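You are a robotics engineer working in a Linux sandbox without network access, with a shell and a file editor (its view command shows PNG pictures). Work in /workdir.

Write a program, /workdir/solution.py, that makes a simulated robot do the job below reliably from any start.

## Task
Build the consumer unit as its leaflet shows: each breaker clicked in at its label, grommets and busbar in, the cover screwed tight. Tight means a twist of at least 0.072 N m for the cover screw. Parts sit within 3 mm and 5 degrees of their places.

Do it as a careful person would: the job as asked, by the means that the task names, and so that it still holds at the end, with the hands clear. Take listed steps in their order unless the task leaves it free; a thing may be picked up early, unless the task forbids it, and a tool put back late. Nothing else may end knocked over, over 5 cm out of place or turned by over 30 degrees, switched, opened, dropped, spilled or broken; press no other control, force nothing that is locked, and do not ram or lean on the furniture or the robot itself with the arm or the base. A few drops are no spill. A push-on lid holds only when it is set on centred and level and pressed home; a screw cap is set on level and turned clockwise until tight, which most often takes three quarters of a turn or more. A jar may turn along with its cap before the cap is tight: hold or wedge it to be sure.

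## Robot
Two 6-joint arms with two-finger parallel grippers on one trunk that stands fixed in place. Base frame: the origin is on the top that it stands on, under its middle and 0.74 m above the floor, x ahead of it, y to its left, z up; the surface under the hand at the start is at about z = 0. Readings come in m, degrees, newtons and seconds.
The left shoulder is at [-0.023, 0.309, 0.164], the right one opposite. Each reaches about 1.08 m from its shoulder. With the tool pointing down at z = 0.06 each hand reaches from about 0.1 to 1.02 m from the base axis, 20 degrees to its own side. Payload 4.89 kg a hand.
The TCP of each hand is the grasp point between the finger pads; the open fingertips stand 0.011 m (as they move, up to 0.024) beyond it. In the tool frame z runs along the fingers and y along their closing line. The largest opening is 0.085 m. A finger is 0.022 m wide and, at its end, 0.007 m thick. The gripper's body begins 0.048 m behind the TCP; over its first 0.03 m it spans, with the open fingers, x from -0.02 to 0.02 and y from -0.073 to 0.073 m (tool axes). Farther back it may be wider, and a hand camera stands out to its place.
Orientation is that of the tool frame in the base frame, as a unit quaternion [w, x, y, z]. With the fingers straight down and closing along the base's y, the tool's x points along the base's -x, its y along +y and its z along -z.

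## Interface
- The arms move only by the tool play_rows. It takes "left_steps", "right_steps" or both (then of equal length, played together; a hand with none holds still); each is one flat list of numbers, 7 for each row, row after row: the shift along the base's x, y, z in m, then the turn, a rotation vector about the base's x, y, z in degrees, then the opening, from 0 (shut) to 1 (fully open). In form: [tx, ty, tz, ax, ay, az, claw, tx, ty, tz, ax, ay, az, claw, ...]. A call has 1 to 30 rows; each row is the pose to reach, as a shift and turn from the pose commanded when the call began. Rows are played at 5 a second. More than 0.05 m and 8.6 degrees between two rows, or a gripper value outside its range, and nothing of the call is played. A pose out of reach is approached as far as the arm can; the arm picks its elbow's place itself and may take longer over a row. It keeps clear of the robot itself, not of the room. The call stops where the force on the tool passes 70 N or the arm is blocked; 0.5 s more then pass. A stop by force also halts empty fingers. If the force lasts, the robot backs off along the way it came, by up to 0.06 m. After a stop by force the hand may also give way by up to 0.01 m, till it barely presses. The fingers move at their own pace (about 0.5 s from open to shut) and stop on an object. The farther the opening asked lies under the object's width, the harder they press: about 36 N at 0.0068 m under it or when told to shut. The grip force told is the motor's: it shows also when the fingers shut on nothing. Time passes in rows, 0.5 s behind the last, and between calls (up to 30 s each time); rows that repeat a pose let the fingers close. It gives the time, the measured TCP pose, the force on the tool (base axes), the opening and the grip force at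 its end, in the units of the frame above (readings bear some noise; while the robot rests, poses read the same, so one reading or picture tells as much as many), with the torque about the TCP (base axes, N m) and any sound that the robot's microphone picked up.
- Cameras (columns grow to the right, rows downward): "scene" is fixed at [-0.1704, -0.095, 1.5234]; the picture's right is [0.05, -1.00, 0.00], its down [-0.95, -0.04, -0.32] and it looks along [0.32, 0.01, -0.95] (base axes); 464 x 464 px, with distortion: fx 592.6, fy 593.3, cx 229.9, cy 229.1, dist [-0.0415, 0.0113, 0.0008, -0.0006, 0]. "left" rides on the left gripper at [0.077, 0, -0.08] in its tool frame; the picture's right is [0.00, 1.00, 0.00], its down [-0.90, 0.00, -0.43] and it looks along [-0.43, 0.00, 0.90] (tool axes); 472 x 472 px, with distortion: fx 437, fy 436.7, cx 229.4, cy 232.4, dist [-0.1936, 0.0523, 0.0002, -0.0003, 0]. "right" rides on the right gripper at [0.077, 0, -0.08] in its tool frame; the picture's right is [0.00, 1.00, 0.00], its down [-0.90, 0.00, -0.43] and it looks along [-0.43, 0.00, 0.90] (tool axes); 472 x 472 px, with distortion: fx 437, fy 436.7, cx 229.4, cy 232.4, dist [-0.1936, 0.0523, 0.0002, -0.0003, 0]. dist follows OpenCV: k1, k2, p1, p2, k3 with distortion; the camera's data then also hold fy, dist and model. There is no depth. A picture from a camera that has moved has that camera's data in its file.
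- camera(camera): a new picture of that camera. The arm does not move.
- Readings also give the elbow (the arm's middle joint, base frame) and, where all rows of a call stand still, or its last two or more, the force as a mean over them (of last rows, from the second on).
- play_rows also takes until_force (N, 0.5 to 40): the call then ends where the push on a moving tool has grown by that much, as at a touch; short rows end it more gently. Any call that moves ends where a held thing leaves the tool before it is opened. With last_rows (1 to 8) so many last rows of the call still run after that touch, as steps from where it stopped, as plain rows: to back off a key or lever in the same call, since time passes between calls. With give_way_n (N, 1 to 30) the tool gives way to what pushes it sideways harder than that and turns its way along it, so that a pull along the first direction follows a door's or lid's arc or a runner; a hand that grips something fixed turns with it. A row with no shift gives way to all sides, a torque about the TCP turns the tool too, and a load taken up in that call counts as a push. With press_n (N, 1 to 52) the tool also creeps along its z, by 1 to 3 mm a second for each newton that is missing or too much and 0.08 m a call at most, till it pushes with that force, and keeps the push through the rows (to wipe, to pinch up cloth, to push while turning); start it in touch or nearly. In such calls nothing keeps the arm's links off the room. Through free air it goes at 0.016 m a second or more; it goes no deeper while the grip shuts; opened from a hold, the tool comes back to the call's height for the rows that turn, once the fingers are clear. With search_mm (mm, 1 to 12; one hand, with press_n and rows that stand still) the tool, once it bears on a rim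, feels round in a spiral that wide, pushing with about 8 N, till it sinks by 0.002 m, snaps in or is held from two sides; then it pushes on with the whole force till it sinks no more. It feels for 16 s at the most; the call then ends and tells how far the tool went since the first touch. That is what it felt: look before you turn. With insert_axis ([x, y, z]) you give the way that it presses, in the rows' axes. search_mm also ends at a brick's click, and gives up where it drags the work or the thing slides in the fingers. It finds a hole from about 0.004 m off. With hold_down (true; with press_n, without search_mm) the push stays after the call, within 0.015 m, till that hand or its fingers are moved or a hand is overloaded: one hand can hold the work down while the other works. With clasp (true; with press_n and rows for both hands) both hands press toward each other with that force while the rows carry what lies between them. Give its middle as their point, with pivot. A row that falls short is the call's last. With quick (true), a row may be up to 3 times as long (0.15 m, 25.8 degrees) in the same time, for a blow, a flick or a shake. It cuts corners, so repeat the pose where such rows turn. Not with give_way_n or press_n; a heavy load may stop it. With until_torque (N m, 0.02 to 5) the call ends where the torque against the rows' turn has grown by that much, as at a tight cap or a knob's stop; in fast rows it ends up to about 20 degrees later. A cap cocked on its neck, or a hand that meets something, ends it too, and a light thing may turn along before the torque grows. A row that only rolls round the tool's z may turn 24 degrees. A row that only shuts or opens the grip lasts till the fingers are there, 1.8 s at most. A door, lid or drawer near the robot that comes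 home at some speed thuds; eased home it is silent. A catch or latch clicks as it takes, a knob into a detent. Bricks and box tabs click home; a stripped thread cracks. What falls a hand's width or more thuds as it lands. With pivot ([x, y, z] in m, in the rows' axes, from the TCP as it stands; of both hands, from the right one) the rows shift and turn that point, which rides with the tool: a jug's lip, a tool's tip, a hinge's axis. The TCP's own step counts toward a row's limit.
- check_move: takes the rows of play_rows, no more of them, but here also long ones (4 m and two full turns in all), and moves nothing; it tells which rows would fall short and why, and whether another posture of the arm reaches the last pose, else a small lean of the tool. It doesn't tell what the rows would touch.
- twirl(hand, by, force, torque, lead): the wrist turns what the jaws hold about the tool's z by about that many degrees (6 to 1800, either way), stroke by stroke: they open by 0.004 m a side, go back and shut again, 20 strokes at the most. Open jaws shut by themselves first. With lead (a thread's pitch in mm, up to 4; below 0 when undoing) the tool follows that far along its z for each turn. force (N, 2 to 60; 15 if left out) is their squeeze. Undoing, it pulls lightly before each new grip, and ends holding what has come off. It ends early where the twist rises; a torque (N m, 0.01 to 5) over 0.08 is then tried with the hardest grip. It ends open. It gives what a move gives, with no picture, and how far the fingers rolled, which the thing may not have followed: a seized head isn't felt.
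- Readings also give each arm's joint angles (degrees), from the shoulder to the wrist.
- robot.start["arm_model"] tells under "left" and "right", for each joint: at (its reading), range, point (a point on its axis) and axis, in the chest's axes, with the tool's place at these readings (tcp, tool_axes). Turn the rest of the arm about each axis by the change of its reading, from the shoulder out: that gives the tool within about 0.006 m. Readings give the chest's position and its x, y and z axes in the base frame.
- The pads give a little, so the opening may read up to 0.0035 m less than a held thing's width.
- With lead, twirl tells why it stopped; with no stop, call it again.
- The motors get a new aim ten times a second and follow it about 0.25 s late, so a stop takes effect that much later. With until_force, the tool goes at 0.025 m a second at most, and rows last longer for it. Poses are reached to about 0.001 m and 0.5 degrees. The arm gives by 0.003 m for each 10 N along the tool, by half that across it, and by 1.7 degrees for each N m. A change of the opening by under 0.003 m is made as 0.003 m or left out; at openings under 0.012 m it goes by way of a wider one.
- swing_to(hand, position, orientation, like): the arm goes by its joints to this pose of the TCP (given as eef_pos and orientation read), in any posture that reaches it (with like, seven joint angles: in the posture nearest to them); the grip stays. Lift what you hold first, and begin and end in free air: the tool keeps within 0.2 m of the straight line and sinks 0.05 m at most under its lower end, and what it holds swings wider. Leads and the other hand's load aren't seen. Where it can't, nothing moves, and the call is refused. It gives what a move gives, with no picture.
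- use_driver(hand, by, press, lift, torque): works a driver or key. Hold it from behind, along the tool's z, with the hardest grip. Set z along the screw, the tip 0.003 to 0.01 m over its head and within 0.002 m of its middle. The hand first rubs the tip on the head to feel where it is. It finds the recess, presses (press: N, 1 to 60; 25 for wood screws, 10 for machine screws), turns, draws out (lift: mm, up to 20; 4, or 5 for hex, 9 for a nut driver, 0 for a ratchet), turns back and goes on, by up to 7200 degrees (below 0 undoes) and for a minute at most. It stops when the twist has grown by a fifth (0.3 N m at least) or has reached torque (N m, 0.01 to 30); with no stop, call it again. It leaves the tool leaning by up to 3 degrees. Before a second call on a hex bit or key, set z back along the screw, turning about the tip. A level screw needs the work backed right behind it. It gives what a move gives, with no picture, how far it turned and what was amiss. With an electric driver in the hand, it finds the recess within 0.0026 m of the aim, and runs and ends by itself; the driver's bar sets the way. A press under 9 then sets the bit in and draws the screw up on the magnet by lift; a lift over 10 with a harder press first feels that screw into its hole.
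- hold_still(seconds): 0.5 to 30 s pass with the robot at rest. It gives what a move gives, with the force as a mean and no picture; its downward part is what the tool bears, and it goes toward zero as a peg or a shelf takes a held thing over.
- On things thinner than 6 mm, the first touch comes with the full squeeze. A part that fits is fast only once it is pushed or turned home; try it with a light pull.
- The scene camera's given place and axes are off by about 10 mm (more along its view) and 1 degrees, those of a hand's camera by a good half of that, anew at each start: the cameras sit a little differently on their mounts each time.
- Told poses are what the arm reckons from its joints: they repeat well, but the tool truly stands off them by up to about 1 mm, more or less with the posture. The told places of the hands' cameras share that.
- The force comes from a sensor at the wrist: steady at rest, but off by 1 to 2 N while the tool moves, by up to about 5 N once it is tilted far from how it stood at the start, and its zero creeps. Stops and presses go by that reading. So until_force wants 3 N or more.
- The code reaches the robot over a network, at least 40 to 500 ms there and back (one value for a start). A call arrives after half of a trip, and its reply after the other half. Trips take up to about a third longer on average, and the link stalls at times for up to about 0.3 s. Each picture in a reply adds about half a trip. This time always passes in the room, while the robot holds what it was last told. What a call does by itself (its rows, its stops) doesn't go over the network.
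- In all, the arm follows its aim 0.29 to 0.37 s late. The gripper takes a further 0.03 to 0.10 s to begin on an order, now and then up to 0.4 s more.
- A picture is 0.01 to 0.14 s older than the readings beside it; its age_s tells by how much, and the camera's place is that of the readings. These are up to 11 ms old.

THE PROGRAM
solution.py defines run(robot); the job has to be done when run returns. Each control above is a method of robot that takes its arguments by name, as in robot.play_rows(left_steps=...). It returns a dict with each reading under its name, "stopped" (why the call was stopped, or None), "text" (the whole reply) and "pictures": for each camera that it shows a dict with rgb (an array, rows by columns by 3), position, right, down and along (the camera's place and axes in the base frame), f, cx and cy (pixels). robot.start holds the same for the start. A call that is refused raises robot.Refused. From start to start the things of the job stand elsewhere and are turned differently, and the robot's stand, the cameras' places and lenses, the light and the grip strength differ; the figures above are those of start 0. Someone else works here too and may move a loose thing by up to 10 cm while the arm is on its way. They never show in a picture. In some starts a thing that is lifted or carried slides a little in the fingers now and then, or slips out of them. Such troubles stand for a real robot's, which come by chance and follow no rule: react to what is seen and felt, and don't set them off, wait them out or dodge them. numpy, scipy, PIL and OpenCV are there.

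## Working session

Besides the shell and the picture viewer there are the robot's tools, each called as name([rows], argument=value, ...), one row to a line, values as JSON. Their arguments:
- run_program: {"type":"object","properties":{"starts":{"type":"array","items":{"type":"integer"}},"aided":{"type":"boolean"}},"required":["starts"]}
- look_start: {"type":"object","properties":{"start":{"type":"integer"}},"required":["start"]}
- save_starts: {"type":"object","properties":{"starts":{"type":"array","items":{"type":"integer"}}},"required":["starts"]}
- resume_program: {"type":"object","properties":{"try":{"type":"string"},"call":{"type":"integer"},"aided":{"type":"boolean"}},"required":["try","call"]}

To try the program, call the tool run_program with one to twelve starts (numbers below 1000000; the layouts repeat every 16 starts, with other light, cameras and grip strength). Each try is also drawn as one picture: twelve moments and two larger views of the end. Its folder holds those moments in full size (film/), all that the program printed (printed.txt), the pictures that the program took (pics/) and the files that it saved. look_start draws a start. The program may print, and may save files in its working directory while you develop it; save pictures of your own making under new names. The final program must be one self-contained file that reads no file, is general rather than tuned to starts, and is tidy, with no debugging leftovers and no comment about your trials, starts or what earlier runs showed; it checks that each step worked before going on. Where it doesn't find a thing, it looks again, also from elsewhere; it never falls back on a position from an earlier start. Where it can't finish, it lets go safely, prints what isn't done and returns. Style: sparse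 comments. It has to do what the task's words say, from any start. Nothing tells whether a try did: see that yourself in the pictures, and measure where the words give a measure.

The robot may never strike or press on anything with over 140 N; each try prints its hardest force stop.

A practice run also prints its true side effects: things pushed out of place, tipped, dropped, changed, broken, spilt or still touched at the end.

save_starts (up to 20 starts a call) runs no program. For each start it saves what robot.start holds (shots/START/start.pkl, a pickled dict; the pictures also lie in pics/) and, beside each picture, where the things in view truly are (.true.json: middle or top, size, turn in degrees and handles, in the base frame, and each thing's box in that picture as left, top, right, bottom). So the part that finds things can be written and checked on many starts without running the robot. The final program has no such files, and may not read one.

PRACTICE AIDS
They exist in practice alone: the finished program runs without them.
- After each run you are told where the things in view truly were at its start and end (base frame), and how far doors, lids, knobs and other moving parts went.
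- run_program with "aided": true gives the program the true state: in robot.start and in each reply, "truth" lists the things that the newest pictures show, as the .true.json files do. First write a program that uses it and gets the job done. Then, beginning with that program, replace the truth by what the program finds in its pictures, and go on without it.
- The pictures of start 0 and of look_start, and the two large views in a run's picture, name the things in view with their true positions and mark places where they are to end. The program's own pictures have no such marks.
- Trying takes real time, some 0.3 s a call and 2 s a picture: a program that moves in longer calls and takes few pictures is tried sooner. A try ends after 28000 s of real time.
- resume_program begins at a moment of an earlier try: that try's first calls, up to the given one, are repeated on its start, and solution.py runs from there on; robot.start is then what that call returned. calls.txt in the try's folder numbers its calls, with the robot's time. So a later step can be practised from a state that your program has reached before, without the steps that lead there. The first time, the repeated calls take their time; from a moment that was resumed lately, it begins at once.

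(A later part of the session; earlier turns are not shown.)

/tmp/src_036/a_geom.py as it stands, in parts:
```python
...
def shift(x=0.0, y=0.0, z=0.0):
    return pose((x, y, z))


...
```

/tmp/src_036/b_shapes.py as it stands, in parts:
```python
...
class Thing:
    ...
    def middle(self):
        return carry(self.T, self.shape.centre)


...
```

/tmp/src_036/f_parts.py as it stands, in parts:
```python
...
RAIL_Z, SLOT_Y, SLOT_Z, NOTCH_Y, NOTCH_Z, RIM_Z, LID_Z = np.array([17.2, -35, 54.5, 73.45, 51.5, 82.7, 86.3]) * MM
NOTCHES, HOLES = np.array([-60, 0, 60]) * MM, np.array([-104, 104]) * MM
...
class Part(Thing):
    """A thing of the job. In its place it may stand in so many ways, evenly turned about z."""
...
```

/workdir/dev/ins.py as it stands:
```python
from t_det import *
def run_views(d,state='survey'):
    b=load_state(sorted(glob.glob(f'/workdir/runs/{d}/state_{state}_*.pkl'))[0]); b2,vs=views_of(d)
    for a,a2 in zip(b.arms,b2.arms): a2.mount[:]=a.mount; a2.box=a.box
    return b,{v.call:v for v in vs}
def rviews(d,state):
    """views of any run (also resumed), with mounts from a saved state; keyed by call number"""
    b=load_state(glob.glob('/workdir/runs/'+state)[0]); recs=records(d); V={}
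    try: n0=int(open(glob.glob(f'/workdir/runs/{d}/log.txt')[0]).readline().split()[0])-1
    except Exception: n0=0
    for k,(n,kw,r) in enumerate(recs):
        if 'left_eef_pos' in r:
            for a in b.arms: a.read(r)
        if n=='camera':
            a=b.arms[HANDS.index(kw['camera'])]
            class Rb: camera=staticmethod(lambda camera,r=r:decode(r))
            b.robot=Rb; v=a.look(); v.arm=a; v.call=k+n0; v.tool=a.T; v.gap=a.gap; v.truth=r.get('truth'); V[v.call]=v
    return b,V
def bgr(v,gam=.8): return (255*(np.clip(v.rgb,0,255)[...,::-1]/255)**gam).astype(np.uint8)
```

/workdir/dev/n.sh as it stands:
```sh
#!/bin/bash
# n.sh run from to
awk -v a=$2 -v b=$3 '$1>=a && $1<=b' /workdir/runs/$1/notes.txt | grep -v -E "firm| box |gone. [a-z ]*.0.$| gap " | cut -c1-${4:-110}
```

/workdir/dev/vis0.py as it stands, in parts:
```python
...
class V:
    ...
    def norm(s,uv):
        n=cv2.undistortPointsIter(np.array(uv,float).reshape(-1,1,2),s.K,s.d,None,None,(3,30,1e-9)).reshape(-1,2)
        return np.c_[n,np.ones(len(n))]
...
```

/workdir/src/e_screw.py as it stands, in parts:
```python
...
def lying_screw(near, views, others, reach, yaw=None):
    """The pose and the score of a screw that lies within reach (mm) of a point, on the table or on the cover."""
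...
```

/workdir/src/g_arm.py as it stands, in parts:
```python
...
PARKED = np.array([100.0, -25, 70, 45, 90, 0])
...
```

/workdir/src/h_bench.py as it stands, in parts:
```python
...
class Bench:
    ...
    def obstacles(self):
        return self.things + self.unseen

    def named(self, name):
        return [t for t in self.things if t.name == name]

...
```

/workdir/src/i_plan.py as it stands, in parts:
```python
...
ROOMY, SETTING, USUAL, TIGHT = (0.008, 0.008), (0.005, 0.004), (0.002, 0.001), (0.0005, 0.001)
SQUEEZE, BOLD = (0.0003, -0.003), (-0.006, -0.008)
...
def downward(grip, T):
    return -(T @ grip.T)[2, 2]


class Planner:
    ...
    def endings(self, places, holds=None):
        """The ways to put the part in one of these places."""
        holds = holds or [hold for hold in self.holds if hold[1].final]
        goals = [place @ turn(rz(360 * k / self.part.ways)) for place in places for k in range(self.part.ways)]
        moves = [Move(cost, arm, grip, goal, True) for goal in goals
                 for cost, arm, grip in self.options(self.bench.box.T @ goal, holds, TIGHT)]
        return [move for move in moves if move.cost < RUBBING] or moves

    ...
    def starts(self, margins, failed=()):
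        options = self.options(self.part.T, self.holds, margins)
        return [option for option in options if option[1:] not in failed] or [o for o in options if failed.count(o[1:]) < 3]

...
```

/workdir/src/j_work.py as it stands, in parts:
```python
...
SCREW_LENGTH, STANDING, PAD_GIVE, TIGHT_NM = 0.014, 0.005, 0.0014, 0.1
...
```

View /workdir/v/a.png

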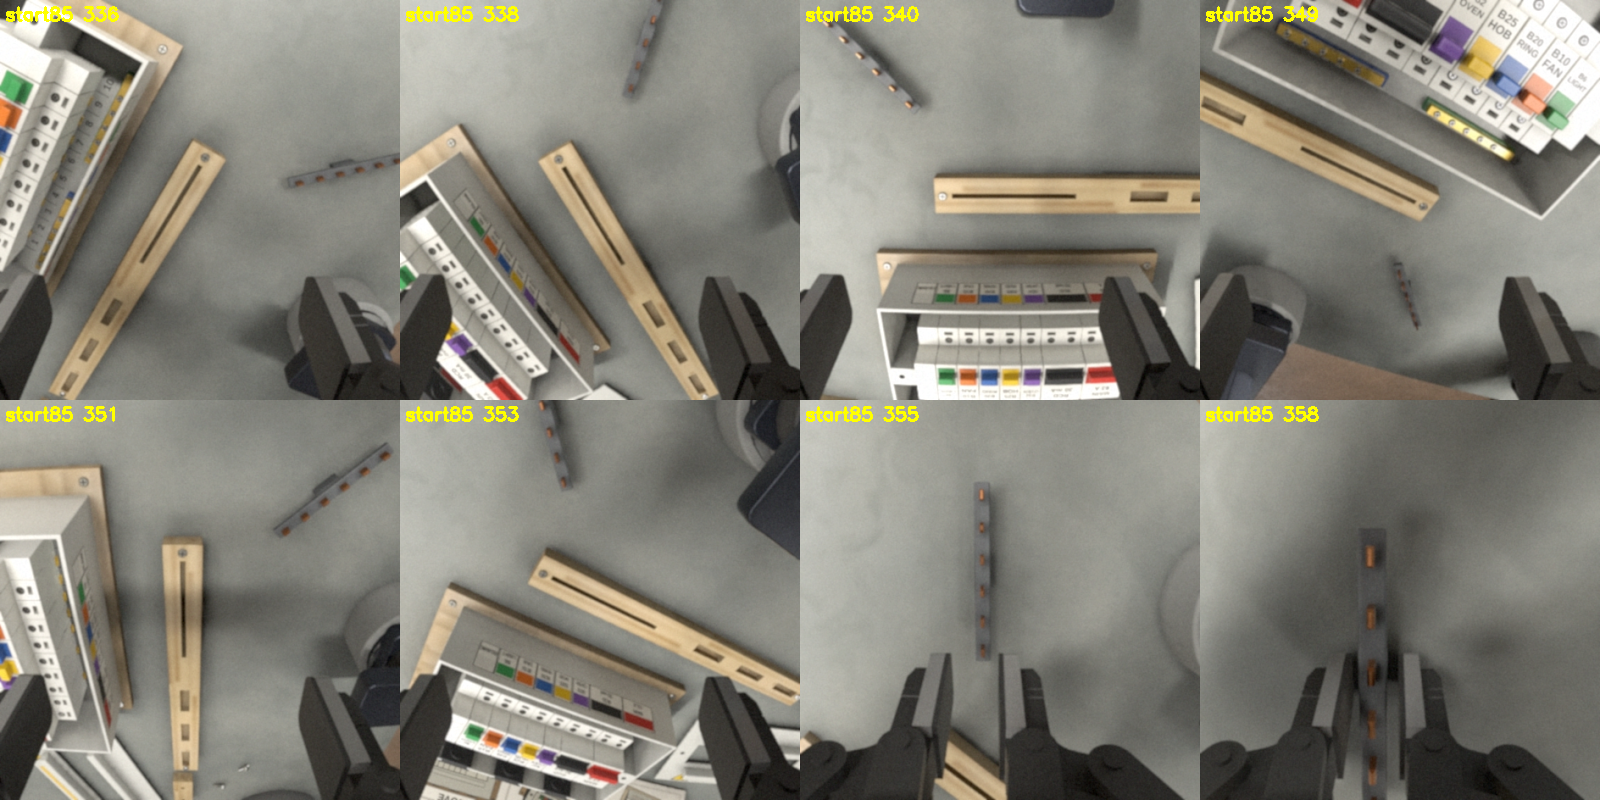

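```bash
cd /workdir; dev/n.sh 040_start83 395 440 170; echo; dev/n.sh 040_start96 100 135 150; echo; dev/n.sh 040_start96 365 450 150; grep -n -E "stops so far|hardest press|blocked" runs/040_start96/log.txt | cut -c1-500; ls runs/040_start83 runs/040_start96
```

```text
396    free 0.82
396 locate screw 0.81 [1.2, -0.6, 0.0] 0.0 
400 down [0.19, -0.14, -0.86] 0.26
408 level -0.0518 toward [0.01, -0.98]
412 probe [0.0, 0.0] [0.06, -0.22, 0.0]
418 probe [-0.4, 1.4] [0.06, 1.18, -0.1]
421 probe [-1.6, -0.2] [-0.9, -0.1, -9.0]
423 == 15 screw 2 1137 765
430 speck [0.12, 0.32, 0.0] 0.84
430 == FAILED screw 2 no hand can get at the screw

100 press [0.21, 0.56, 0.21] [-1.4, 1.8, 8.2] 
103 seated 0.78 72.8 [0.26, -0.04, -0.13] 1.02
103 == 4 main switch 239 299
103 plan main switch right False -0.78 1.0
107 locate main switch 0.74 [-0.33, -0.33, -0.1] 0.25 
110 locate main switch 0.65 [-0.11, 0.13, 0.22] 0.21 
110 down [0.27, -0.12, -0.43] 0.45
114 in hand 0.74 [-0.19, -0.1, -1.0] [-0.0, -0.88, -0.15]
116 set [0.53, -0.1, 1.96]
118 plan main switch right False -0.52 0.71
118 TROUBLE there is no free way for the right arm
118 plan main switch right False 0.12 0.71
118 TROUBLE there is no free way for the right arm
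118 plan main switch right False -0.8 1.0
120 locate main switch 0.75 [0.83, 0.34, 0.31] 0.32 
123 locate main switch 0.66 [-0.18, -0.54, 0.48] 0.13 
123 down [0.35, 0.42, -0.93] 0.43
127 in hand 0.67 [-0.35, -0.14, -0.63] [-0.0, -0.54, 0.27]
129 set [-0.04, 0.02, 1.44]
131 plan main switch right False -0.16 0.71
134 locate main switch 0.7 [0.7, 0.05, 0.02] 0.28 

368 speck [0.17, 0.47, 0.0] 0.78
368 plan screw left False 6.43 0.87
373    free 0.83
373 locate screw 0.83 [0.0, 0.0, 0.0] 0.0 
376    free 0.76
376 locate screw 0.76 [-1.8, 0.2, 0.0] 0.0 
380 STALL [-42.3, -23.0, 159.1, 115.6, 112.5, 134.3] [-42.4, -22.7, 159.3, 116.1, 112.5, 134.2]
380 TROUBLE the left hand fell short
381 plan screw left False 6.48 0.5
384    free 0.81
384 locate screw 0.81 [0.0, 0.0, 0.0] 0.0 
387    free 0.82
387 locate screw 0.81 [0.2, 0.8, 0.0] 0.0 
388 TROUBLE something is in the way of the screw
396 speck [0.18, 0.47, 0.0] 0.8
396 plan screw right False 12.2 0.87
399    free 0.79
399 locate screw 0.79 [0.0, 0.0, 0.0] 0.0 
402    free 0.78
402 locate screw 0.78 [0.2, 0.0, 0.0] 0.0 
403 STALL [65.8, 64.5, 40.6, 104.4, 60.0, 88.1] [66.0, 65.2, 39.9, 104.3, 60.0, 88.3]
403 TROUBLE the right hand fell short
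404 plan screw right False 11.96 0.87
407    free 0.78
407 locate screw 0.78 [0.0, 0.0, 0.0] 0.0 
410    free 0.72
410 locate screw 0.72 [-0.2, 0.0, 0.0] 0.0 
411 STALL [65.8, 64.7, 40.0, 103.7, 60.0, -91.9] [66.1, 65.2, 39.9, 104.3, 60.0, -91.7]
411 TROUBLE the right hand fell short
412 plan screw left False 10.59 0.5
416    free 0.84
416 locate screw 0.84 [0.0, 0.0, 0.0] 0.0 
419    free 0.78
419 locate screw 0.78 [-0.4, 1.4, 0.0] 0.0 
420 TROUBLE something is in the way of the screw
426 speck [0.18, 0.47, 0.0] 0.81
426 plan screw left False 6.03 0.87
429    free 0.84
429 locate screw 0.81 [0.0, 0.0, 0.0] 0.0 
432    free 0.73
432 locate screw 0.73 [-1.4, 0.2, 0.0] 0.0 
437 down [0.15, -0.27, -0.96] 0.16
442 set [-0.01, 0.18, 0.64]
448 speck [0.12, 0.14, 0.0] 0.91
448 plan screw left True 0.97 1.0
450    free 0.91
450 locate screw 0.91 [0.0, 0.0, 0.0] 0.0 
388:388 1028.6 play_rows left 4 {'until_force': 6} [0.1918, 0.4604, 0.0274] [0.8, -2.3, -0.2] 0.0264 stops so far: 1, the hardest at 70 N | stopped in row 4 (left hand): the force on the tool passed its limit at 70 N (the readings are from after the stop); the commanded pose is now the measured one
389:389 1037.6 play_rows left 21 {'until_force': 30} [0.3329, 0.3494, 0.1306] [-0.3, -1.3, -0.5] 0.0264 stops so far: 1, the hardest at 70 N
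390:390 1043.1 play_rows left 22 {} [-0.1058, 0.2487, 0.5848] [0.3, -0.5, -1.7] 0.0264 stops so far: 1, the hardest at 70 N
391:391 1050.3 play_rows right 30 {} [0.3586, 0.2936, 0.3655] [0.1, 1.2, -0.5] 0.0847 stops so far: 1, the hardest at 70 N
392:392 1053.5 play_rows right 12 {} [0.1959, 0.4598, 0.1259] [0.5, 1.9, -0.5] 0.0847 stops so far: 1, the hardest at 70 N
394:394 1059.6 play_rows right 25 {} [0.2303, 0.4421, 0.1293] [0.6, 2.0, -0.6] 0.0847 stops so far: 1, the hardest at 70 N
395:395 1061.0 play_rows right 3 {} [0.2331, 0.4395, 0.126] [0.5, 1.6, -0.6] 0.0847 stops so far: 1, the hardest at 70 N
397:397 1077.4 play_rows right 22 {} [0.2305, 0.4479, 0.1666] [0.8, 2.0, -0.7] 0.0264 stops so far: 1, the hardest at 70 N
398:398 1079.4 play_rows right 6 {} [0.2303, 0.4475, 0.13] [1.0, 2.0, -0.2] 0.0264 stops so far: 1, the hardest at 70 N
400:400 1083.3 play_rows right 7 {'until_force': 20} [0.2034, 0.4594, 0.0792] [1.1, 2.4, -0.3] 0.0264 stops so far: 1, the hardest at 70 N
401:401 1086.1 play_rows right 10 {'until_force': 6} [0.1828, 0.468, 0.041] [0.9, 1.9, -0.5] 0.0264 stops so far: 1, the hardest at 70 N
403:403 1088.0 play_rows right 4 {'until_force': 6} [0.1791, 0.4683, 0.034] [0.8, 2.5, 0.3] 0.0264 stops so far: 1, the hardest at 70 N
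404:404 1093.3 play_rows right 12 {'until_force': 30} [0.2308, 0.4484, 0.1306] [0.7, 1.9, 0.2] 0.0264 stops so far: 1, the hardest at 70 N
405:405 1106.4 play_rows right 22 {} [0.2308, 0.4481, 0.1649] [0.4, 1.9, -0.5] 0.0264 stops so far: 1, the hardest at 70 N
406:406 1108.5 play_rows right 7 {} [0.2301, 0.4473, 0.1301] [0.2, 2.4, -0.2] 0.0264 stops so far: 1, the hardest at 70 N
408:408 1112.5 play_rows right 7 {'until_force': 20} [0.204, 0.4597, 0.0791] [0.8, 2.1, -0.3] 0.0264 stops so far: 1, the hardest at 70 N
409:409 1115.3 play_rows right 10 {'until_force': 6} [0.1827, 0.4681, 0.0414] [0.6, 2.0, -0.2] 0.0264 stops so far: 1, the hardest at 70 N
411:411 1117.3 play_rows right 4 {'until_force': 6} [0.1791, 0.4688, 0.0345] [0.9, 2.4, 0.0] 0.0264 stops so far: 1, the hardest at 70 N
412:412 1122.5 play_rows right 12 {'until_force': 30} [0.23, 0.4469, 0.1302] [0.8, 2.2, -0.6] 0.0264 stops so far: 1, the hardest at 70 N
413:413 1137.6 play_rows right 30 {} [-0.1018, -0.2186, 0.5998] [0.0, 1.2, -1.1] 0.0264 stops so far: 1, the hardest at 70 N
414:414 1138.8 play_rows right 2 {} [-0.1062, -0.2484, 0.5845] [0.2, 1.5, -0.6] 0.0264 stops so far: 1, the hardest at 70 N
415:415 1143.8 play_rows left 20 {} [0.3359, 0.3477, 0.1294] [0.7, -2.4, -0.1] 0.0264 stops so far: 1, the hardest at 70 N
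417:417 1151.7 play_rows left 17 {'until_force': 20} [0.2295, 0.4291, 0.0528] [0.9, -2.3, 0.1] 0.0264 stops so far: 1, the hardest at 70 N
418:418 1154.5 play_rows left 10 {'until_force': 6} [0.1995, 0.4528, 0.0305] [1.0, -1.9, 0.0] 0.0264 stops so far: 1, the hardest at 70 N
420:420 1156.6 play_rows left 5 {'until_force': 6} [0.1963, 0.4556, 0.028] [1.1, -1.9, -0.4] 0.0264 stops so far: 1, the hardest at 70 N | stopped in row 4 (left hand): the force on the tool changed by as much as was asked; the commanded pose now lies on the row's line, as far along as the tool got
421:421 1165.5 play_rows left 21 {'until_force': 30} [0.3356, 0.3473, 0.1294] [0.7, -2.1, -0.6] 0.0264 stops so far: 1, the hardest at 70 N
422:422 1170.9 play_rows left 22 {} [0.2642, 0.4198, 0.1964] [0.2, -1.2, -1.1] 0.0852 stops so far: 1, the hardest at 70 N
423:423 1172.7 play_rows left 5 {} [0.2569, 0.4264, 0.197] [0.7, -0.4, -1.1] 0.0852 stops so far: 1, the hardest at 70 N
425:425 1175.2 play_rows left 8 {} [0.2667, 0.4965, 0.1959] [0.1, -0.9, -1.4] 0.0852 stops so far: 1, the hardest at 70 N
427:427 1185.9 play_rows left 22 {} [0.2381, 0.475, 0.139] [0.1, -0.5, -1.3] 0.0192 stops so far: 1, the hardest at 70 N
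428:428 1187.7 play_rows left 5 {} [0.2326, 0.4714, 0.13] [0.1, -0.8, -1.3] 0.0192 stops so far: 1, the hardest at 70 N
430:430 1191.6 play_rows left 7 {'until_force': 20} [0.2036, 0.4693, 0.0802] [0.4, -0.5, -1.4] 0.0192 stops so far: 1, the hardest at 70 N
431:431 1194.4 play_rows left 10 {'until_force': 6} [0.1817, 0.4689, 0.0408] [0.3, -0.8, -0.8] 0.0192 stops so far: 1, the hardest at 70 N
433:433 1196.6 play_rows left 4 {'until_force': 6} [0.1728, 0.4689, 0.029] [0.6, -0.3, -1.0] 0.0192 stops so far: 1, the hardest at 70 N
434:434 1198.4 play_rows left 5 {} [0.1721, 0.4682, 0.0305] [0.3, -0.9, -1.0] 0.0192 stops so far: 1, the hardest at 70 N
435:435 1200.2 play_rows left 5 {} [0.1722, 0.4687, 0.0303] [0.0, -0.7, -1.2] 0.0192 stops so far: 1, the hardest at 70 N
436:436 1201.9 play_rows left 5 {} [0.1722, 0.4686, 0.0306] [0.5, -0.8, -1.2] 0.0192 stops so far: 1, the hardest at 70 N
437:437 1204.0 play_rows left 9 {'until_force': 3} [0.1722, 0.4682, 0.0264] [0.5, -0.6, -1.1] 0.0192 stops so far: 1, the hardest at 70 N | stopped in row 7 (left hand): the force on the tool changed by as much as was asked; the commanded pose now lies on the row's line, as far along as the tool got
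438:438 1205.5 play_rows left 3 {} [0.1722, 0.4682, 0.0265] [0.3, -0.8, -1.1] 0.0096 stops so far: 1, the hardest at 70 N
439:439 1211.3 play_rows left 13 {'until_force': 20} [0.2319, 0.4713, 0.1297] [0.1, -0.7, -1.8] 0.0096 stops so far: 1, the hardest at 70 N
440:440 1215.2 play_rows left 15 {} [0.1169, 0.0847, 0.1307] [0.9, -0.8, -1.2] 0.0096 stops so far: 1, the hardest at 70 N
441:441 1220.6 play_rows left 23 {'until_force': 5} [0.1166, 0.1444, 0.0375] [1.1, -1.0, -0.6] 0.0096 stops so far: 1, the hardest at 70 N
442:442 1223.9 play_rows left 30 {'until_force': 3} [0.1164, 0.1439, 0.0266] [1.1, -0.9, 0.4] 0.0096 stops so far: 1, the hardest at 70 N | stopped in row 14 (left hand): the force on the tool changed by as much as was asked; the commanded pose now lies on the row's line, as far along as the tool got
443:443 1225.7 play_rows left 3 {} [0.1164, 0.1439, 0.0265] [1.0, -0.8, -0.3] 0.0192 stops so far: 1, the hardest at 70 N
444:444 1231.5 play_rows left 13 {'until_force': 20} [0.1167, 0.0835, 0.1298] [0.8, -0.9, -1.2] 0.0192 stops so far: 1, the hardest at 70 N
445:445 1233.3 play_rows left 5 {} [0.1192, 0.1455, 0.1262] [0.3, -0.4, -1.2] 0.0852 stops so far: 1, the hardest at 70 N
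447:447 1236.3 play_rows left 10 {} [0.116, 0.1429, 0.1259] [0.4, 0.1, -1.8] 0.0852 stops so far: 1, the hardest at 70 N
449:449 1247.0 play_rows left 4 {} [0.1107, 0.1498, 0.1303] [0.6, -0.3, -1.6] 0.0192 stops so far: 1, the hardest at 70 N
451:451 1250.4 play_rows left 6 {'until_force': 20} [0.1109, 0.1498, 0.0853] [0.7, -0.1, -1.4] 0.0192 stops so far: 1, the hardest at 70 N
452:452 1253.2 play_rows left 10 {'until_force': 6} [0.1111, 0.1492, 0.0409] [0.5, 0.2, -1.0] 0.0192 stops so far: 1, the hardest at 70 N
454:454 1255.4 play_rows left 4 {'until_force': 6} [0.1109, 0.149, 0.0274] [0.2, -0.2, -1.3] 0.0192 stops so far: 1, the hardest at 70 N
455:455 1257.2 play_rows left 5 {} [0.1105, 0.1497, 0.0281] [0.3, -0.2, -1.6] 0.0192 stops so far: 1, the hardest at 70 N
456:456 1259.0 play_rows left 5 {} [0.1107, 0.1496, 0.0282] [0.1, -0.4, -1.4] 0.0192 stops so far: 1, the hardest at 70 N
457:457 1260.7 play_rows left 5 {} [0.1106, 0.1495, 0.0281] [0.6, -0.2, -1.1] 0.0192 stops so far: 1, the hardest at 70 N
458:458 1262.6 play_rows left 8 {'until_force': 3} [0.1104, 0.1495, 0.024] [0.5, 0.0, -0.4] 0.0192 stops so far: 1, the hardest at 70 N | stopped in row 6 (left hand): the force on the tool changed by as much as was asked; the commanded pose now lies on the row's line, as far along as the tool got
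459:459 1268.8 play_rows left 3 {} [0.1105, 0.1495, 0.0241] [0.6, 0.0, -1.3] 0.0089 stops so far: 1, the hardest at 70 N
460:460 1273.9 play_rows left 12 {'until_force': 20} [0.1103, 0.1494, 0.1299] [0.3, -0.1, -2.3] 0.0089 stops so far: 1, the hardest at 70 N
461:461 1280.2 play_rows left 27 {} [0.3543, 0.1087, 0.1381] [0.2, 0.5, -2.1] 0.0089 stops so far: 1, the hardest at 70 N
463:463 1282.2 play_rows left 5 {'until_force': 5} [0.3498, 0.1067, 0.1219] [0.6, 0.3, -2.3] 0.0089 stops so far: 1, the hardest at 70 N
465:465 1283.9 play_rows left 2 {'until_force': 5} [0.3487, 0.1062, 0.122] [0.8, 0.1, -1.9] 0.0089 stops so far: 1, the hardest at 70 N
466:466 1286.7 play_rows left 19 {'until_force': 3} [0.349, 0.1064, 0.1131] [0.7, -0.1, -1.8] 0.0089 stops so far: 1, the hardest at 70 N | stopped in row 11 (left hand): the force on the tool changed by as much as was asked; the commanded pose now lies on the row's line, as far along as the tool got
467:467 1288.3 play_rows left 4 {'until_force': 20} [0.3492, 0.1064, 0.1214] [0.8, 0.2, -2.6] 0.0089 stops so far: 1, the hardest at 70 N
468:468 1290.1 play_rows left 5 {} [0.3545, 0.1065, 0.1172] [0.0, -0.3, -1.9] 0.0089 stops so far: 1, the hardest at 70 N
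469:469 1291.9 play_rows left 5 {} [0.3544, 0.1066, 0.117] [0.2, -0.2, -2.5] 0.0089 stops so far: 1, the hardest at 70 N
470:470 1294.5 play_rows left 16 {'until_force': 3} [0.3545, 0.106, 0.1096] [0.5, 0.2, -2.5] 0.0089 stops so far: 1, the hardest at 70 N | stopped in row 10 (left hand): the force on the tool changed by as much as was asked; the commanded pose now lies on the row's line, as far along as the tool got
471:471 1296.0 play_rows left 4 {'until_force': 20} [0.3535, 0.1064, 0.121] [0.7, -0.1, -2.9] 0.0089 stops so far: 1, the hardest at 70 N
472:472 1297.8 play_rows left 5 {} [0.3546, 0.1062, 0.1175] [0.6, 0.4, -2.4] 0.0089 stops so far: 1, the hardest at 70 N
473:473 1299.6 play_rows left 5 {} [0.3538, 0.1064, 0.117] [0.4, -0.1, -2.2] 0.0089 stops so far: 1, the hardest at 70 N
474:474 1301.3 play_rows left 5 {} [0.3536, 0.107, 0.117] [0.4, 0.0, -2.1] 0.0089 stops so far: 1, the hardest at 70 N
475:475 1303.1 play_rows left 5 {} [0.3546, 0.1063, 0.1172] [0.4, 0.7, -1.7] 0.0089 stops so far: 1, the hardest at 70 N
476:476 1306.8 play_rows left 17 {'until_force': 3} [0.355, 0.107, 0.1046] [5.9, -3.1, -8.2] 0.0089 stops so far: 1, the hardest at 70 N | stopped in row 15 (left hand): the force on the tool changed by as much as was asked; the commanded pose now lies on the row's line, as far along as the tool got
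477:477 1308.8 play_rows left 3 {} [0.3547, 0.1071, 0.1054] [0.3, 0.1, -2.1] 0.0192 stops so far: 1, the hardest at 70 N
478:478 1312.9 play_rows left 9 {'until_force': 20} [0.3529, 0.1854, 0.1208] [0.7, 0.2, -2.4] 0.0192 stops so far: 1, the hardest at 70 N
479:479 1319.8 play_rows left 29 {} [0.1273, 0.24, 0.1251] [0.0, 0.2, -0.8] 0.0852 stops so far: 1, the hardest at 70 N
481:481 1325.8 play_rows left 25 {} [0.1354, 0.2352, 0.1265] [0.1, -0.2, -1.5] 0.0852 stops so far: 1, the hardest at 70 N
483:483 1338.8 play_rows left 15 {} [-0.1063, 0.2482, 0.5838] [0.8, -0.4, -2.2] 0.0852 stops so far: 1, the hardest at 70 N
484:484 1344.2 play_rows right 22 {} [0.1231, 0.2255, 0.1298] [-1.2, 1.5, -0.2] 0.0185 stops so far: 1, the hardest at 70 N
486:486 1347.7 play_rows right 6 {'until_force': 20} [0.1232, 0.2257, 0.0855] [-0.4, 0.5, -0.2] 0.0185 stops so far: 1, the hardest at 70 N
487:487 1350.5 play_rows right 10 {'until_force': 6} [0.1232, 0.2247, 0.0412] [-0.5, 0.7, 0.0] 0.0185 stops so far: 1, the hardest at 70 N
489:489 1352.7 play_rows right 4 {'until_force': 6} [0.1233, 0.2257, 0.0274] [-0.7, 0.9, 0.0] 0.0185 stops so far: 1, the hardest at 70 N
490:490 1354.5 play_rows right 5 {} [0.1243, 0.2259, 0.0279] [-0.3, 0.9, 0.1] 0.0185 stops so far: 1, the hardest at 70 N
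491:491 1356.3 play_rows right 5 {} [0.1243, 0.226, 0.028] [-0.7, 1.1, -0.2] 0.0185 stops so far: 1, the hardest at 70 N
492:492 1358.1 play_rows right 5 {} [0.1242, 0.2252, 0.0289] [-0.2, 0.7, -0.3] 0.0185 stops so far: 1, the hardest at 70 N
493:493 1359.8 play_rows right 5 {} [0.1243, 0.2266, 0.028] [-0.2, 0.8, -0.2] 0.0185 stops so far: 1, the hardest at 70 N
494:494 1361.6 play_rows right 8 {'until_force': 3} [0.1242, 0.2255, 0.0243] [-0.7, 1.2, 0.7] 0.0185 stops so far: 1, the hardest at 70 N | stopped in row 6 (right hand): the force on the tool changed by as much as was asked; the commanded pose now lies on the row's line, as far along as the tool got
495:495 1363.2 play_rows right 3 {} [0.1241, 0.2255, 0.0245] [-0.7, 1.0, 0.7] 0.0089 stops so far: 1, the hardest at 70 N
496:496 1368.4 play_rows right 12 {'until_force': 20} [0.1238, 0.2252, 0.13] [-0.5, 0.5, -1.0] 0.0089 stops so far: 1, the hardest at 70 N
497:497 1374.7 play_rows right 26 {} [0.3548, -0.1376, 0.1375] [-1.6, 1.2, 2.0] 0.0089 stops so far: 1, the hardest at 70 N
499:499 1376.8 play_rows right 5 {'until_force': 5} [0.3606, -0.1372, 0.1224] [-1.8, 1.2, 1.8] 0.0089 stops so far: 1, the hardest at 70 N
501:501 1378.2 play_rows right 2 {'until_force': 5} [0.36, -0.1371, 0.1213] [-1.7, 0.9, 1.8] 0.0089 stops so far: 1, the hardest at 70 N
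502:502 1381.7 play_rows right 18 {'until_force': 3} [0.3599, -0.1379, 0.1104] [-1.0, 0.9, 2.7] 0.0089 stops so far: 1, the hardest at 70 N | stopped in row 14 (right hand): the force on the tool changed by as much as was asked; the commanded pose now lies on the row's line, as far along as the tool got
503:503 1383.2 play_rows right 4 {'until_force': 20} [0.3599, -0.1375, 0.1184] [-1.2, 1.0, 1.3] 0.0089 stops so far: 1, the hardest at 70 N
504:504 1385.0 play_rows right 5 {} [0.3557, -0.1379, 0.1144] [-1.4, 1.3, 1.8] 0.0089 stops so far: 1, the hardest at 70 N
505:505 1386.8 play_rows right 5 {} [0.3547, -0.1372, 0.1145] [-1.4, 1.3, 1.7] 0.0089 stops so far: 1, the hardest at 70 N
506:506 1388.6 play_rows right 5 {} [0.3555, -0.1377, 0.1144] [-1.3, 0.8, 2.0] 0.0089 stops so far: 1, the hardest at 70 N
507:507 1390.4 play_rows right 5 {} [0.355, -0.1376, 0.1147] [-1.4, 0.6, 1.7] 0.0089 stops so far: 1, the hardest at 70 N
508:508 1394.0 play_rows right 17 {'until_force': 3} [0.3549, -0.1375, 0.1016] [-2.0, 2.4, 3.8] 0.0089 stops so far: 1, the hardest at 70 N | stopped in row 15 (right hand): the force on the tool changed by as much as was asked; the commanded pose now lies on the row's line, as far along as the tool got
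509:509 1395.6 play_rows right 3 {} [0.3549, -0.1374, 0.1016] [-1.4, 1.7, 1.5] 0.0187 stops so far: 1, the hardest at 70 N
510:510 1399.8 play_rows right 10 {'until_force': 20} [0.3549, -0.2167, 0.1163] [-1.6, 1.5, 1.5] 0.0187 stops so far: 1, the hardest at 70 N
511:511 1405.8 play_rows right 22 {} [0.4918, -0.2718, 0.2939] [-0.9, 1.1, -0.3] 0.066 stops so far: 1, the hardest at 70 N
513:513 1407.9 play_rows right 4 {'until_force': 20} [0.4918, -0.2709, 0.2737] [-0.6, 0.9, 0.4] 0.066 stops so far: 1, the hardest at 70 N
514:514 1411.2 play_rows right 13 {'until_force': 6} [0.4922, -0.2706, 0.2137] [-0.9, 0.6, -0.4] 0.066 stops so far: 1, the hardest at 70 N
516:516 1413.1 play_rows right 3 {} [0.4923, -0.2706, 0.2142] [-0.9, 1.0, 0.1] 0.042 stops so far: 1, the hardest at 70 N
517:517 1418.5 play_rows right 12 {'until_force': 20} [0.4919, -0.2708, 0.3205] [-0.6, 1.1, -3.7] 0.042 stops so far: 1, the hardest at 70 N
518:518 1421.6 play_rows right 11 {} [0.3544, 0.0889, 0.3354] [0.0, 0.5, -3.2] 0.042 stops so far: 1, the hardest at 70 N
520:520 1423.9 play_rows right 6 {'until_force': 5} [0.3526, 0.0897, 0.3109] [-0.5, 1.0, -4.0] 0.042 stops so far: 1, the hardest at 70 N
521:521 1453.4 use_driver right 0 {'hand': 'right', 'by': 5400, 'press': 10, 'lift': 4, 'torque': 0.1} [0.3512, 0.091, 0.2952] [-1.0, 0.9, -6.3] 0.042 heard: click | stops so far: 1, the hardest at 70 N | turned: 0.0 | stopped: the twist has grown
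522:522 1455.0 play_rows right 4 {'until_force': 20} [0.3511, 0.0911, 0.3081] [-0.2, 0.9, -4.1] 0.042 stops so far: 1, the hardest at 70 N
523:523 1457.1 play_rows right 4 {'until_force': 20} [0.3539, 0.0893, 0.3355] [-0.6, 0.3, -4.0] 0.042 stops so far: 1, the hardest at 70 N
524:524 1459.5 play_rows right 7 {} [0.3546, -0.1185, 0.3351] [-0.6, 1.0, -3.5] 0.042 stops so far: 1, the hardest at 70 N
526:526 1461.8 play_rows right 6 {'until_force': 5} [0.3547, -0.1192, 0.3105] [-0.8, 1.1, -3.6] 0.042 stops so far: 1, the hardest at 70 N
527:527 1490.9 use_driver right 0 {'hand': 'right', 'by': 5400, 'press': 10, 'lift': 4, 'torque': 0.1} [0.3509, -0.1159, 0.2949] [-0.3, 0.4, -6.3] 0.042 heard: click | stops so far: 1, the hardest at 70 N | turned: 0.0 | stopped: the twist has grown
528:528 1492.5 play_rows right 4 {'until_force': 20} [0.351, -0.1158, 0.3084] [-0.5, 0.6, -4.4] 0.042 stops so far: 1, the hardest at 70 N
529:529 1494.5 play_rows right 4 {'until_force': 20} [0.3536, -0.1185, 0.3345] [-0.5, 1.0, -3.4] 0.042 stops so far: 1, the hardest at 70 N
530:530 1496.8 play_rows right 7 {} [0.4929, -0.2726, 0.3201] [-1.0, 1.5, -3.3] 0.042 stops so far: 1, the hardest at 70 N
532:532 1502.6 play_rows right 24 {'until_force': 5} [0.491, -0.2706, 0.2142] [-0.5, 0.4, -1.9] 0.042 stops so far: 1, the hardest at 70 N | stopped in row 24 (right hand): the force on the tool changed by as much as was asked; the commanded pose now lies on the row's line, as far along as the tool got
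533:533 1504.2 play_rows right 3 {} [0.491, -0.2706, 0.2142] [0.0, 0.7, -0.2] 0.0665 stops so far: 1, the hardest at 70 N
534:534 1508.4 play_rows right 10 {'until_force': 20} [0.49, -0.2701, 0.2944] [-0.5, 1.3, -0.6] 0.0665 stops so far: 1, the hardest at 70 N
535:535 1513.7 play_rows right 22 {} [-0.095, -0.2215, 0.5754] [-0.6, 0.1, -0.4] 0.0665 stops so far: 1, the hardest at 70 N
536:536 1514.9 play_rows right 2 {} [-0.1059, -0.2484, 0.5845] [-0.3, 1.3, -0.2] 0.0665 stops so far: 1, the hardest at 70 N
runs/040_start83:
calls.txt
film
film.png
log.txt
notes.txt
pics
printed.txt
rec.pkl
solution.py
state_00_53.pkl
state_01_70.pkl
state_02_88.pkl
state_03_106.pkl
state_04_152.pkl
state_05_225.pkl
state_06_242.pkl
state_07_259.pkl
state_08_276.pkl
state_09_293.pkl
state_10_310.pkl
state_11_329.pkl
state_12_347.pkl
state_13_363.pkl
state_14_423.pkl

runs/040_start96:
calls.txt
film
film.png
log.txt
notes.txt
pics
printed.txt
rec.pkl
solution.py
state_00_53.pkl
state_01_70.pkl
state_02_86.pkl
state_03_103.pkl
state_04_164.pkl
state_05_196.pkl
state_06_228.pkl
state_07_246.pkl
state_08_263.pkl
state_09_281.pkl
state_10_299.pkl
state_11_327.pkl
state_12_345.pkl
state_13_361.pkl
state_14_478.pkl
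state_15_510.pkl
state_16_534.pkl
```

```bash
cd /workdir; cat dev/t_mc.py dev/t_plan.py dev/t_hit2.py; cat src/a_geom.py | sed -n 95,162p
```

```text
from ins import *
from collections import Counter
np.set_printoptions(suppress=True,precision=3,linewidth=170)
SCREWS={0:[(.131,.235),(.176,.471)],1:[(.254,.265),(.12,.23)],2:[(.16,.18),(.15,.35)],3:[(.08,.2),(.12,.32)],4:[(.19,.36),(.13,.21)],5:[(.13,.27),(.16,.32)],6:[(.164,.397),(.09,.27)],7:[(.203,.388),(.08,.26)],8:[(.132,.289),(.175,.241)],9:[(.259,.364),(.142,.307)],10:[(.16,.33),(.07,.32)],11:[(.245,.405),(.24,.28)],12:[(.182,.401),(.12,.22)],13:[(.254,.447),(.093,.243)],14:[(.09,.12),(.05,.08)],15:[(.16,.24),(.07,.2)]}
def state(s,k):
    for p in ('034','030','029','028','033'):
        for d in sorted(glob.glob(f'/workdir/runs/{p}_*')):
            if int(d.split('start')[1])%16==s and (f:=glob.glob(d+'/state_%02d*'%k)):
                b=load_state(f[0])
                for a in b.arms: a.q=PARKED; a.stalls=[]
                return b
def level(b,p):
    P=Planner(b,p)
    for name,m in (('usual',USUAL),('squeeze',(.0003,-.002)),('bold',(-.004,-.002))):
        if any(P.cost(a,g,p.T,m)<RUBBING for a,g in P.holds): return name
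def trial(b,p,rng):
    room=Solids([t for t in b.things+b.stands+[t for t in b.unseen if t.name=='foot'] if t is not p]); T0=p.T
    for _ in range(50):
        c=carry(T0,p.shape.centre)*[1,1,0]
        p.T=pose(c+rz(rng.uniform(0,360))@X*rng.uniform(.03,.1),rz(rng.uniform(-180,180) if p.shape is SCREW else rng.uniform(-30,30)))@pose(-c)@T0
        gap=room.gaps(moved(p.T,part_balls(p.shape))).min()
        if gap>.008 and p.middle[0]>-.03: break
    else: p.T=T0; return 'stuck',0,0
    at=p.middle; r=level(b,p)
    if r is None:
        r='none'
        if 'neigh' in sys.argv:
            loose=[t for t in b.besides(p) if isinstance(t,Part) and t.kind.grips and not t.done and t.name!='driver']
            if any(Planner(b,p,[n]).starts(USUAL) for n in sorted(loose,key=lambda t:np.linalg.norm(t.middle-p.middle))[:4]): r='neigh'
        for k in range(2 if r=='none' else 0):
            m=Planner(b,p).shove([])
            if not m: break
            p.T=m.target
            if level(b,p): r='shove%d'%(k+1); break
        if r=='none' and p.shape is not SCREW and Planner(b,p).rescue([]): r='rescue'
    p.T=T0; return r,at,gap
if __name__=='__main__':
  kind=sys.argv[1]; C=Counter(); rng=np.random.default_rng(int(sys.argv[3]))
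  for s in range(16):
    b=state(s,{'screw':13,'grommet':0,'big':3,'busbar':11,'cover':12,'small':5}[kind])
    if b is None: continue
    if kind=='screw':
        parts=[Part('screw',24) for _ in range(2)]
        for p,xy in zip(parts,SCREWS[s]): p.T=pose([*xy,0])@SCREW_LYING
    else: parts=[t for t in b.things if isinstance(t,Part) and not t.done and (t.name==kind or t.kind is KINDS.get({'big':2,'small':1}.get(kind)))]
    for p in parts:
        if kind=='screw': b.things.append(p)
        for _ in range(int(sys.argv[2])):
            r,at,gap=trial(b,p,rng); C[r]+=1
            if r not in('usual','squeeze','neigh'): print(s,p.name,r,at,'%.0f'%(gap/MM),flush=True)
        if kind=='screw': b.things.remove(p)
  print(kind,C)
from t_det import *
def fresh(s):
    return load_state(glob.glob(f'/workdir/dev/state_inv{s}_0.pkl')[0])
def lean(g):
    a=round(math.degrees(math.acos(np.clip(-g.T[2,2],-1,1)))); return 'xyz'[np.abs(g.T[:3,1]).argmax()].replace('y','')+str(a or '')
def todo(b):
    L=b.labels; out=[]
    for g,x in zip(b.named('grommet'),NOTCHES): out.append((g,[shift(x,NOTCH_Y,NOTCH_Z)]))
    for n,x in L.items(): out.append((b.named(n)[0],[shift(x,0,RAIL_Z)]))
    out.append((b.named('busbar')[0],[shift(.018,SLOT_Y,SLOT_Z)]))
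    out.append((b.named('cover')[0],[shift(z=RIM_Z)]))
    return out
if __name__=='__main__':
  for s in map(int,sys.argv[1:]):
    b=fresh(s); t=time.time(); o=[]; W=Work(b)
    for p,places in todo(b):
        w=p.name[:4]
        for k in range(5):
            try: th,m=W.plan(p,places,[])
            except Trouble: w+=':NONE'; break
            w+=':'+('' if th is p else '['+th.name[:4]+']')+f'{m.arm.name[0]}{lean(m.grip)}'+(f'({m.cost:.1f})' if m.final and m.cost>2.5 else '')
            if m.final: break
            th.T=m.target
        p.T=b.box.T@places[0]; p.done=True; o.append(w)
    d=b.named('driver')[0]; m=Planner(b,d).next_move([shift(z=LID_Z+.015)],USUAL)
    w='driver:'+(m.arm.name[0] if m else 'NONE')
    if m:
        for x in HOLES: w+=f' {len(Planner(b,d).endings([shift(x,0,LID_Z+.015)],[(m.arm,m.grip)]))}'
    print(s,' '.join(o),w,'%.0f s'%(time.time()-t),flush=True)
from ins import *
ims=[]
for arg in sys.argv[1:]:
    d,c=arg.split(':'); c=int(c)
    st=max((s for s in glob.glob(f'/workdir/runs/{d}/state_*') if int(s.split('_')[-1][:-4])<c),key=lambda s:int(s.split('_')[-1][:-4]))
    b=load_state(st); n,kw,r=records(d)[c]; a=b.arms[HANDS.index(next(k[:-6] for k in kw if k.endswith('_steps')))]; a.read(r)
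    H=hand_balls(a.gap); col=[]
    for ax in (0,1):
        im=np.full((400,400,3),255,np.uint8); f=lambda p:(int(190+1600*p[ax]),int(320+1600*p[2]))
        for h in H: cv2.circle(im,f(h),max(1,int(h[3]*1600)),(200,200,200),1)
        for t in b.obstacles():
            if t.shape.step<.1:
                for p in carry(inv(a.T)@t.T,t.shape.points):
                    g=(np.linalg.norm(H[:,:3]-p,axis=1)-H[:,3]).min()
                    if g<.03: cv2.circle(im,f(p),1,(0,0,255) if g<.01 else (0,160,255) if g<.018 else (255,100,0),-1)
        cv2.putText(im,arg+' '+'xy'[ax],(5,15),0,.5,(0,0,0)); col.append(im)
    ims.append(np.vstack(col))
cv2.imwrite('/workdir/v/a.png',np.hstack(ims))


def aiming(z, y):
    """The rotation with this z axis and, as nearly as may be, this y axis."""
    z = unit(z)
    x = unit(np.cross(y, z))
    return np.c_[x, np.cross(z, x), z]


# ---------------------------------------------------------------- the arms

UPPER, FORE, SIDE, WRIST, HAND, SHOULDER_Z = 0.425, 0.392, 0.134, 0.1, 0.242, 0.164
FULL_GAP = 0.085


def tip_reach(gap):
    """How far the fingertips stand beyond the TCP at this opening."""
    return math.sqrt(0.0567 ** 2 - (gap / 2 - 0.0055) ** 2) - 0.032


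class Chain:
    """Kinematics of one arm; the right one is the left one mirrored."""

    def __init__(self, model, chest):
        self.base = (np.array(model["point"][0]) + chest) * [1, 1, 0]
        self.mirror = np.diag([1.0, np.sign(self.base[1]), 1.0])
        self.limits = np.delete(np.array(model["range"]), 2, 0)

    def frames(self, q):
        R1 = rz(-q[0])
        side = -R1[:, 1]
        shoulder = SHOULDER_Z * Z
        elbow = shoulder + UPPER * R1 @ ry(q[1])[:, 2]
        wrist = elbow + FORE * R1 @ ry(q[1] + q[2])[:, 2]
        Rw = R1 @ ry(q[1] + q[2] - q[3])
        R = Rw @ rx(q[4] - 90) @ rz(q[5]) @ DOWN
        tcp = wrist + SIDE * side + WRIST * Rw[:, 0] + HAND * R[:, 2]
        M = self.mirror
        T = pose(M @ tcp + self.base, M @ R @ M)
        return T, M @ side, M @ shoulder + self.base, M @ elbow + self.base, M @ wrist + self.base, M @ Rw[:, 0]

    def fk(self, q):
        return self.frames(q)[0]

    def ik(self, T, flipped=False, margin=3.0):
        M = self.mirror
        R = M @ T[:3, :3] @ M
        w = M @ (T[:3, 3] - self.base) - HAND * R[:, 2]
        r = math.hypot(w[0], w[1])
        if r < SIDE + 0.004:
            return None
        q1 = wrap(-heading(w) - math.degrees(math.asin(SIDE / r)))
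        Q = rz(q1) @ R @ DOWN
        lean = -math.degrees(math.asin(min(1, max(-1, Q[1, 2]))))
        pitch, roll = math.degrees(math.atan2(Q[0, 2], Q[2, 2])), math.degrees(math.atan2(Q[1, 0], Q[1, 1]))
        if flipped:
            lean, pitch, roll = 180 - lean, pitch + 180, roll + 180
        v = rz(q1) @ w - WRIST * ry(pitch)[:, 0] - SHOULDER_Z * Z
        cos = (v[0] ** 2 + v[2] ** 2 - UPPER ** 2 - FORE ** 2) / (2 * UPPER * FORE)
        if abs(cos) >= 1:
            return None
        bend = math.acos(cos)
        q2 = math.degrees(math.atan2(v[0], v[2]) - math.atan2(FORE * math.sin(bend), UPPER + FORE * cos))
        q3 = math.degrees(bend)
        q = np.array([q1, wrap(q2), q3, wrap(q2 + q3 - pitch - 103) + 103, wrap(lean + 90), wrap(roll)])
        if (q < self.limits[:, 0] + margin).any() or (q > self.limits[:, 1] - margin).any():
            return None
        return q
```

```bash
cd /workdir/dev; export OMP_NUM_THREADS=1 OPENBLAS_NUM_THREADS=1; cat > t_x.py <<'E'
from ins import *
np.set_printoptions(suppress=True,precision=3,linewidth=170)
b,V=rviews('040_start83','040_start83/state_14*')
print(sorted(V)[-4:]); vs=[V[c] for c in sorted(V)[-2:]]
p=Part('screw',24); T,s=lying_screw(np.array([.125,.319,0]),vs,b.things,12); p.T=T; b.things.append(p); print(T,s)
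print([(t.name,t.middle.round(3)) for t in b.obstacles() if np.linalg.norm(t.middle-p.middle)<.2])
for a in b.arms: a.q=PARKED; print(a.stalls)
pickle.dump(T,open('/tmp/T83.pkl','wb'))
P=Planner(b,p); t=time.time()
for m in (USUAL,SQUEEZE,BOLD):
    st=P.starts(m); print(m,len(st),[(round(c,1),a.name,round(downward(g,p.T),2),g.width) for c,a,g in st[:8]],time.time()-t)
places=[shift(x,0,LID_Z+STANDING) for x in HOLES]
for pl in places:
    print([(e.arm.name,round(e.cost,1)) for e in P.endings([pl])][:30])
print([ (t.middle.round(3),t.done) for t in b.named('screw')])
E
python3 t_x.py; cat t_hit.py; python3 t_hit.py 040_start96:388 040_start96:420 040_start96:380 040_start96:403
```

```text
[404, 406, 428, 430]
[[ 0.022 -0.993  0.12   0.125]
 [ 0.181  0.122  0.976  0.324]
 [-0.983  0.     0.182  0.004]
 [ 0.     0.     0.     1.   ]] 0.8405329955020139
[('holder', array([0.215, 0.375, 0.008])), ('screw', array([0.125, 0.319, 0.003])), ('foot', array([0.06 , 0.42 , 0.015]))]
[]
[]
(0.002, 0.001) 68 [(np.float64(0.4), 'left', np.float64(0.5), 0.0089), (np.float64(0.5), 'left', np.float64(0.64), 0.0089), (np.float64(0.7), 'left', np.float64(0.5), 0.0089), (np.float64(0.8), 'left', np.float64(0.64), 0.0089), (np.float64(0.8), 'left', np.float64(0.64), 0.0089), (np.float64(0.8), 'left', np.float64(0.5), 0.0089), (np.float64(1.0), 'left', np.float64(0.77), 0.0089), (np.float64(1.0), 'left', np.float64(0.77), 0.0089)] 2.265099048614502
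(0.0003, -0.003) 82 [(np.float64(0.4), 'left', np.float64(0.5), 0.0089), (np.float64(0.5), 'left', np.float64(0.64), 0.0089), (np.float64(0.7), 'left', np.float64(0.5), 0.0089), (np.float64(0.8), 'left', np.float64(0.64), 0.0089), (np.float64(0.8), 'left', np.float64(0.64), 0.0089), (np.float64(0.8), 'left', np.float64(0.5), 0.0089), (np.float64(1.0), 'left', np.float64(0.77), 0.0089), (np.float64(1.0), 'left', np.float64(0.77), 0.0089)] 4.687528610229492
(-0.006, -0.008) 104 [(np.float64(0.4), 'left', np.float64(0.5), 0.0089), (np.float64(0.5), 'left', np.float64(0.64), 0.0089), (np.float64(0.7), 'left', np.float64(0.5), 0.0089), (np.float64(0.8), 'left', np.float64(0.64), 0.0089), (np.float64(0.8), 'left', np.float64(0.64), 0.0089), (np.float64(0.8), 'left', np.float64(0.5), 0.0089), (np.float64(1.0), 'left', np.float64(0.77), 0.0089), (np.float64(1.0), 'left', np.float64(0.77), 0.0089)] 7.433014392852783
[('left', np.float64(20.9)), ('left', np.float64(20.9))]
[]
[(array([0.355, 0.139, 0.087]), True), (array([0.125, 0.319, 0.003]), False)]
# t_hit.py run:call ... : what the hand was nearest to at a stop
from ins import *
np.set_printoptions(suppress=True,precision=1,linewidth=170)
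for arg in sys.argv[1:]:
    d,c=arg.split(':'); c=int(c)
    st=max((s for s in glob.glob(f'/workdir/runs/{d}/state_*') if int(s.split('_')[-1][:-4])<c),key=lambda s:int(s.split('_')[-1][:-4]))
    b=load_state(st); n,kw,r=records(d)[c]; a=b.arms[HANDS.index(next(k[:-6] for k in kw if k.endswith('_steps')))]; a.read(r)
    H=hand_balls(a.gap); print(arg,a.name,'gap',a.gap,'tool z',(100*a.T[:3,2]).round(),'F',a.force,'M',r[a.name+'_moment'])
    for g,t in sorted(((Solids([t]).gaps(moved(a.T,H)),t) for t in b.obstacles()),key=lambda x:x[0].min())[:3]:
        C=carry(inv(a.T)@t.T,t.shape.corners)/MM
        print('  ',t.name,round(g.min()/MM,1),'ball',H[g.argmin()]/MM,'mid',t.middle/MM, 'nearest corners',C[np.argsort(np.linalg.norm(C-H[g.argmin(),:3]/MM,axis=1))[:2]].round().tolist())
040_start96:388 left gap 0.0264 tool z [-68.  53. -51.] F [ 0.8 -2.3 -0.2] M [0.16, 0.01, -0.13]
   foreign -3.4 ball [-10.   33.2 -23.8  10. ] mid [327.  535.9  42.5] nearest corners [[-17.0, 34.0, -23.0], [-38.0, 34.0, -11.0]]
   holder 30.3 ball [  0. -56. -68.  18.] mid [214.5 325.8   7.3] nearest corners [[-43.0, -70.0, -50.0], [-54.0, -53.0, -69.0]]
   foot 30.4 ball [ 11.  -20.4  24.2   0. ] mid [ 60.1 419.8  15. ] nearest corners [[35.0, -6.0, 55.0], [10.0, -6.0, 71.0]]
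040_start96:420 left gap 0.0264 tool z [-69.  53. -50.] F [ 1.1 -1.9 -0.4] M [0.15, 0.04, -0.08]
   foreign -2.8 ball [-10.   33.2 -23.8  10. ] mid [327.  535.9  42.5] nearest corners [[-14.0, 35.0, -18.0], [-35.0, 35.0, -5.0]]
   holder 29.4 ball [  0. -56. -68.  18.] mid [214.5 325.8   7.3] nearest corners [[-40.0, -69.0, -44.0], [-51.0, -52.0, -63.0]]
   foot 32.8 ball [ 11.  -20.4  24.2   0. ] mid [ 60.1 419.8  15. ] nearest corners [[38.0, -5.0, 62.0], [12.0, -5.0, 77.0]]
040_start96:380 left gap 0.0264 tool z [-50.   7. -87.] F [-0.2 -0.8 -1.1] M [0.1, 0.0, -0.06]
   foreign 5.8 ball [   0.    0. -105.   42.] mid [327.  535.9  42.5] nearest corners [[35.0, -27.0, -86.0], [51.0, -7.0, -26.0]]
   foot 22.9 ball [-11.   20.4  24.2   0. ] mid [ 60.1 419.8  15. ] nearest corners [[-24.0, -19.0, 46.0], [-39.0, -19.0, 20.0]]
   holder 60.2 ball [  0.   43.9 -41.8  17. ] mid [214.5 325.8   7.3] nearest corners [[38.0, 101.0, -7.0], [62.0, 98.0, -21.0]]
040_start96:403 right gap 0.0264 tool z [-46.  20. -87.] F [0.8 2.5 0.3] M [-0.35, 0.05, 0.22]
   foreign 4.6 ball [  0.  56. -68.  18.] mid [327.  535.9  42.5] nearest corners [[-27.0, 47.0, -74.0], [-49.0, 23.0, -18.0]]
   foot 22.8 ball [ 11.  -20.4  24.2   0. ] mid [ 60.1 419.8  15. ] nearest corners [[41.0, 9.0, 29.0], [26.0, 9.0, 55.0]]
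   holder 62.2 ball [  0.  -43.9 -41.8  17. ] mid [214.5 325.8   7.3] nearest corners [[-60.0, -87.0, -14.0], [-83.0, -76.0, -27.0]]
```

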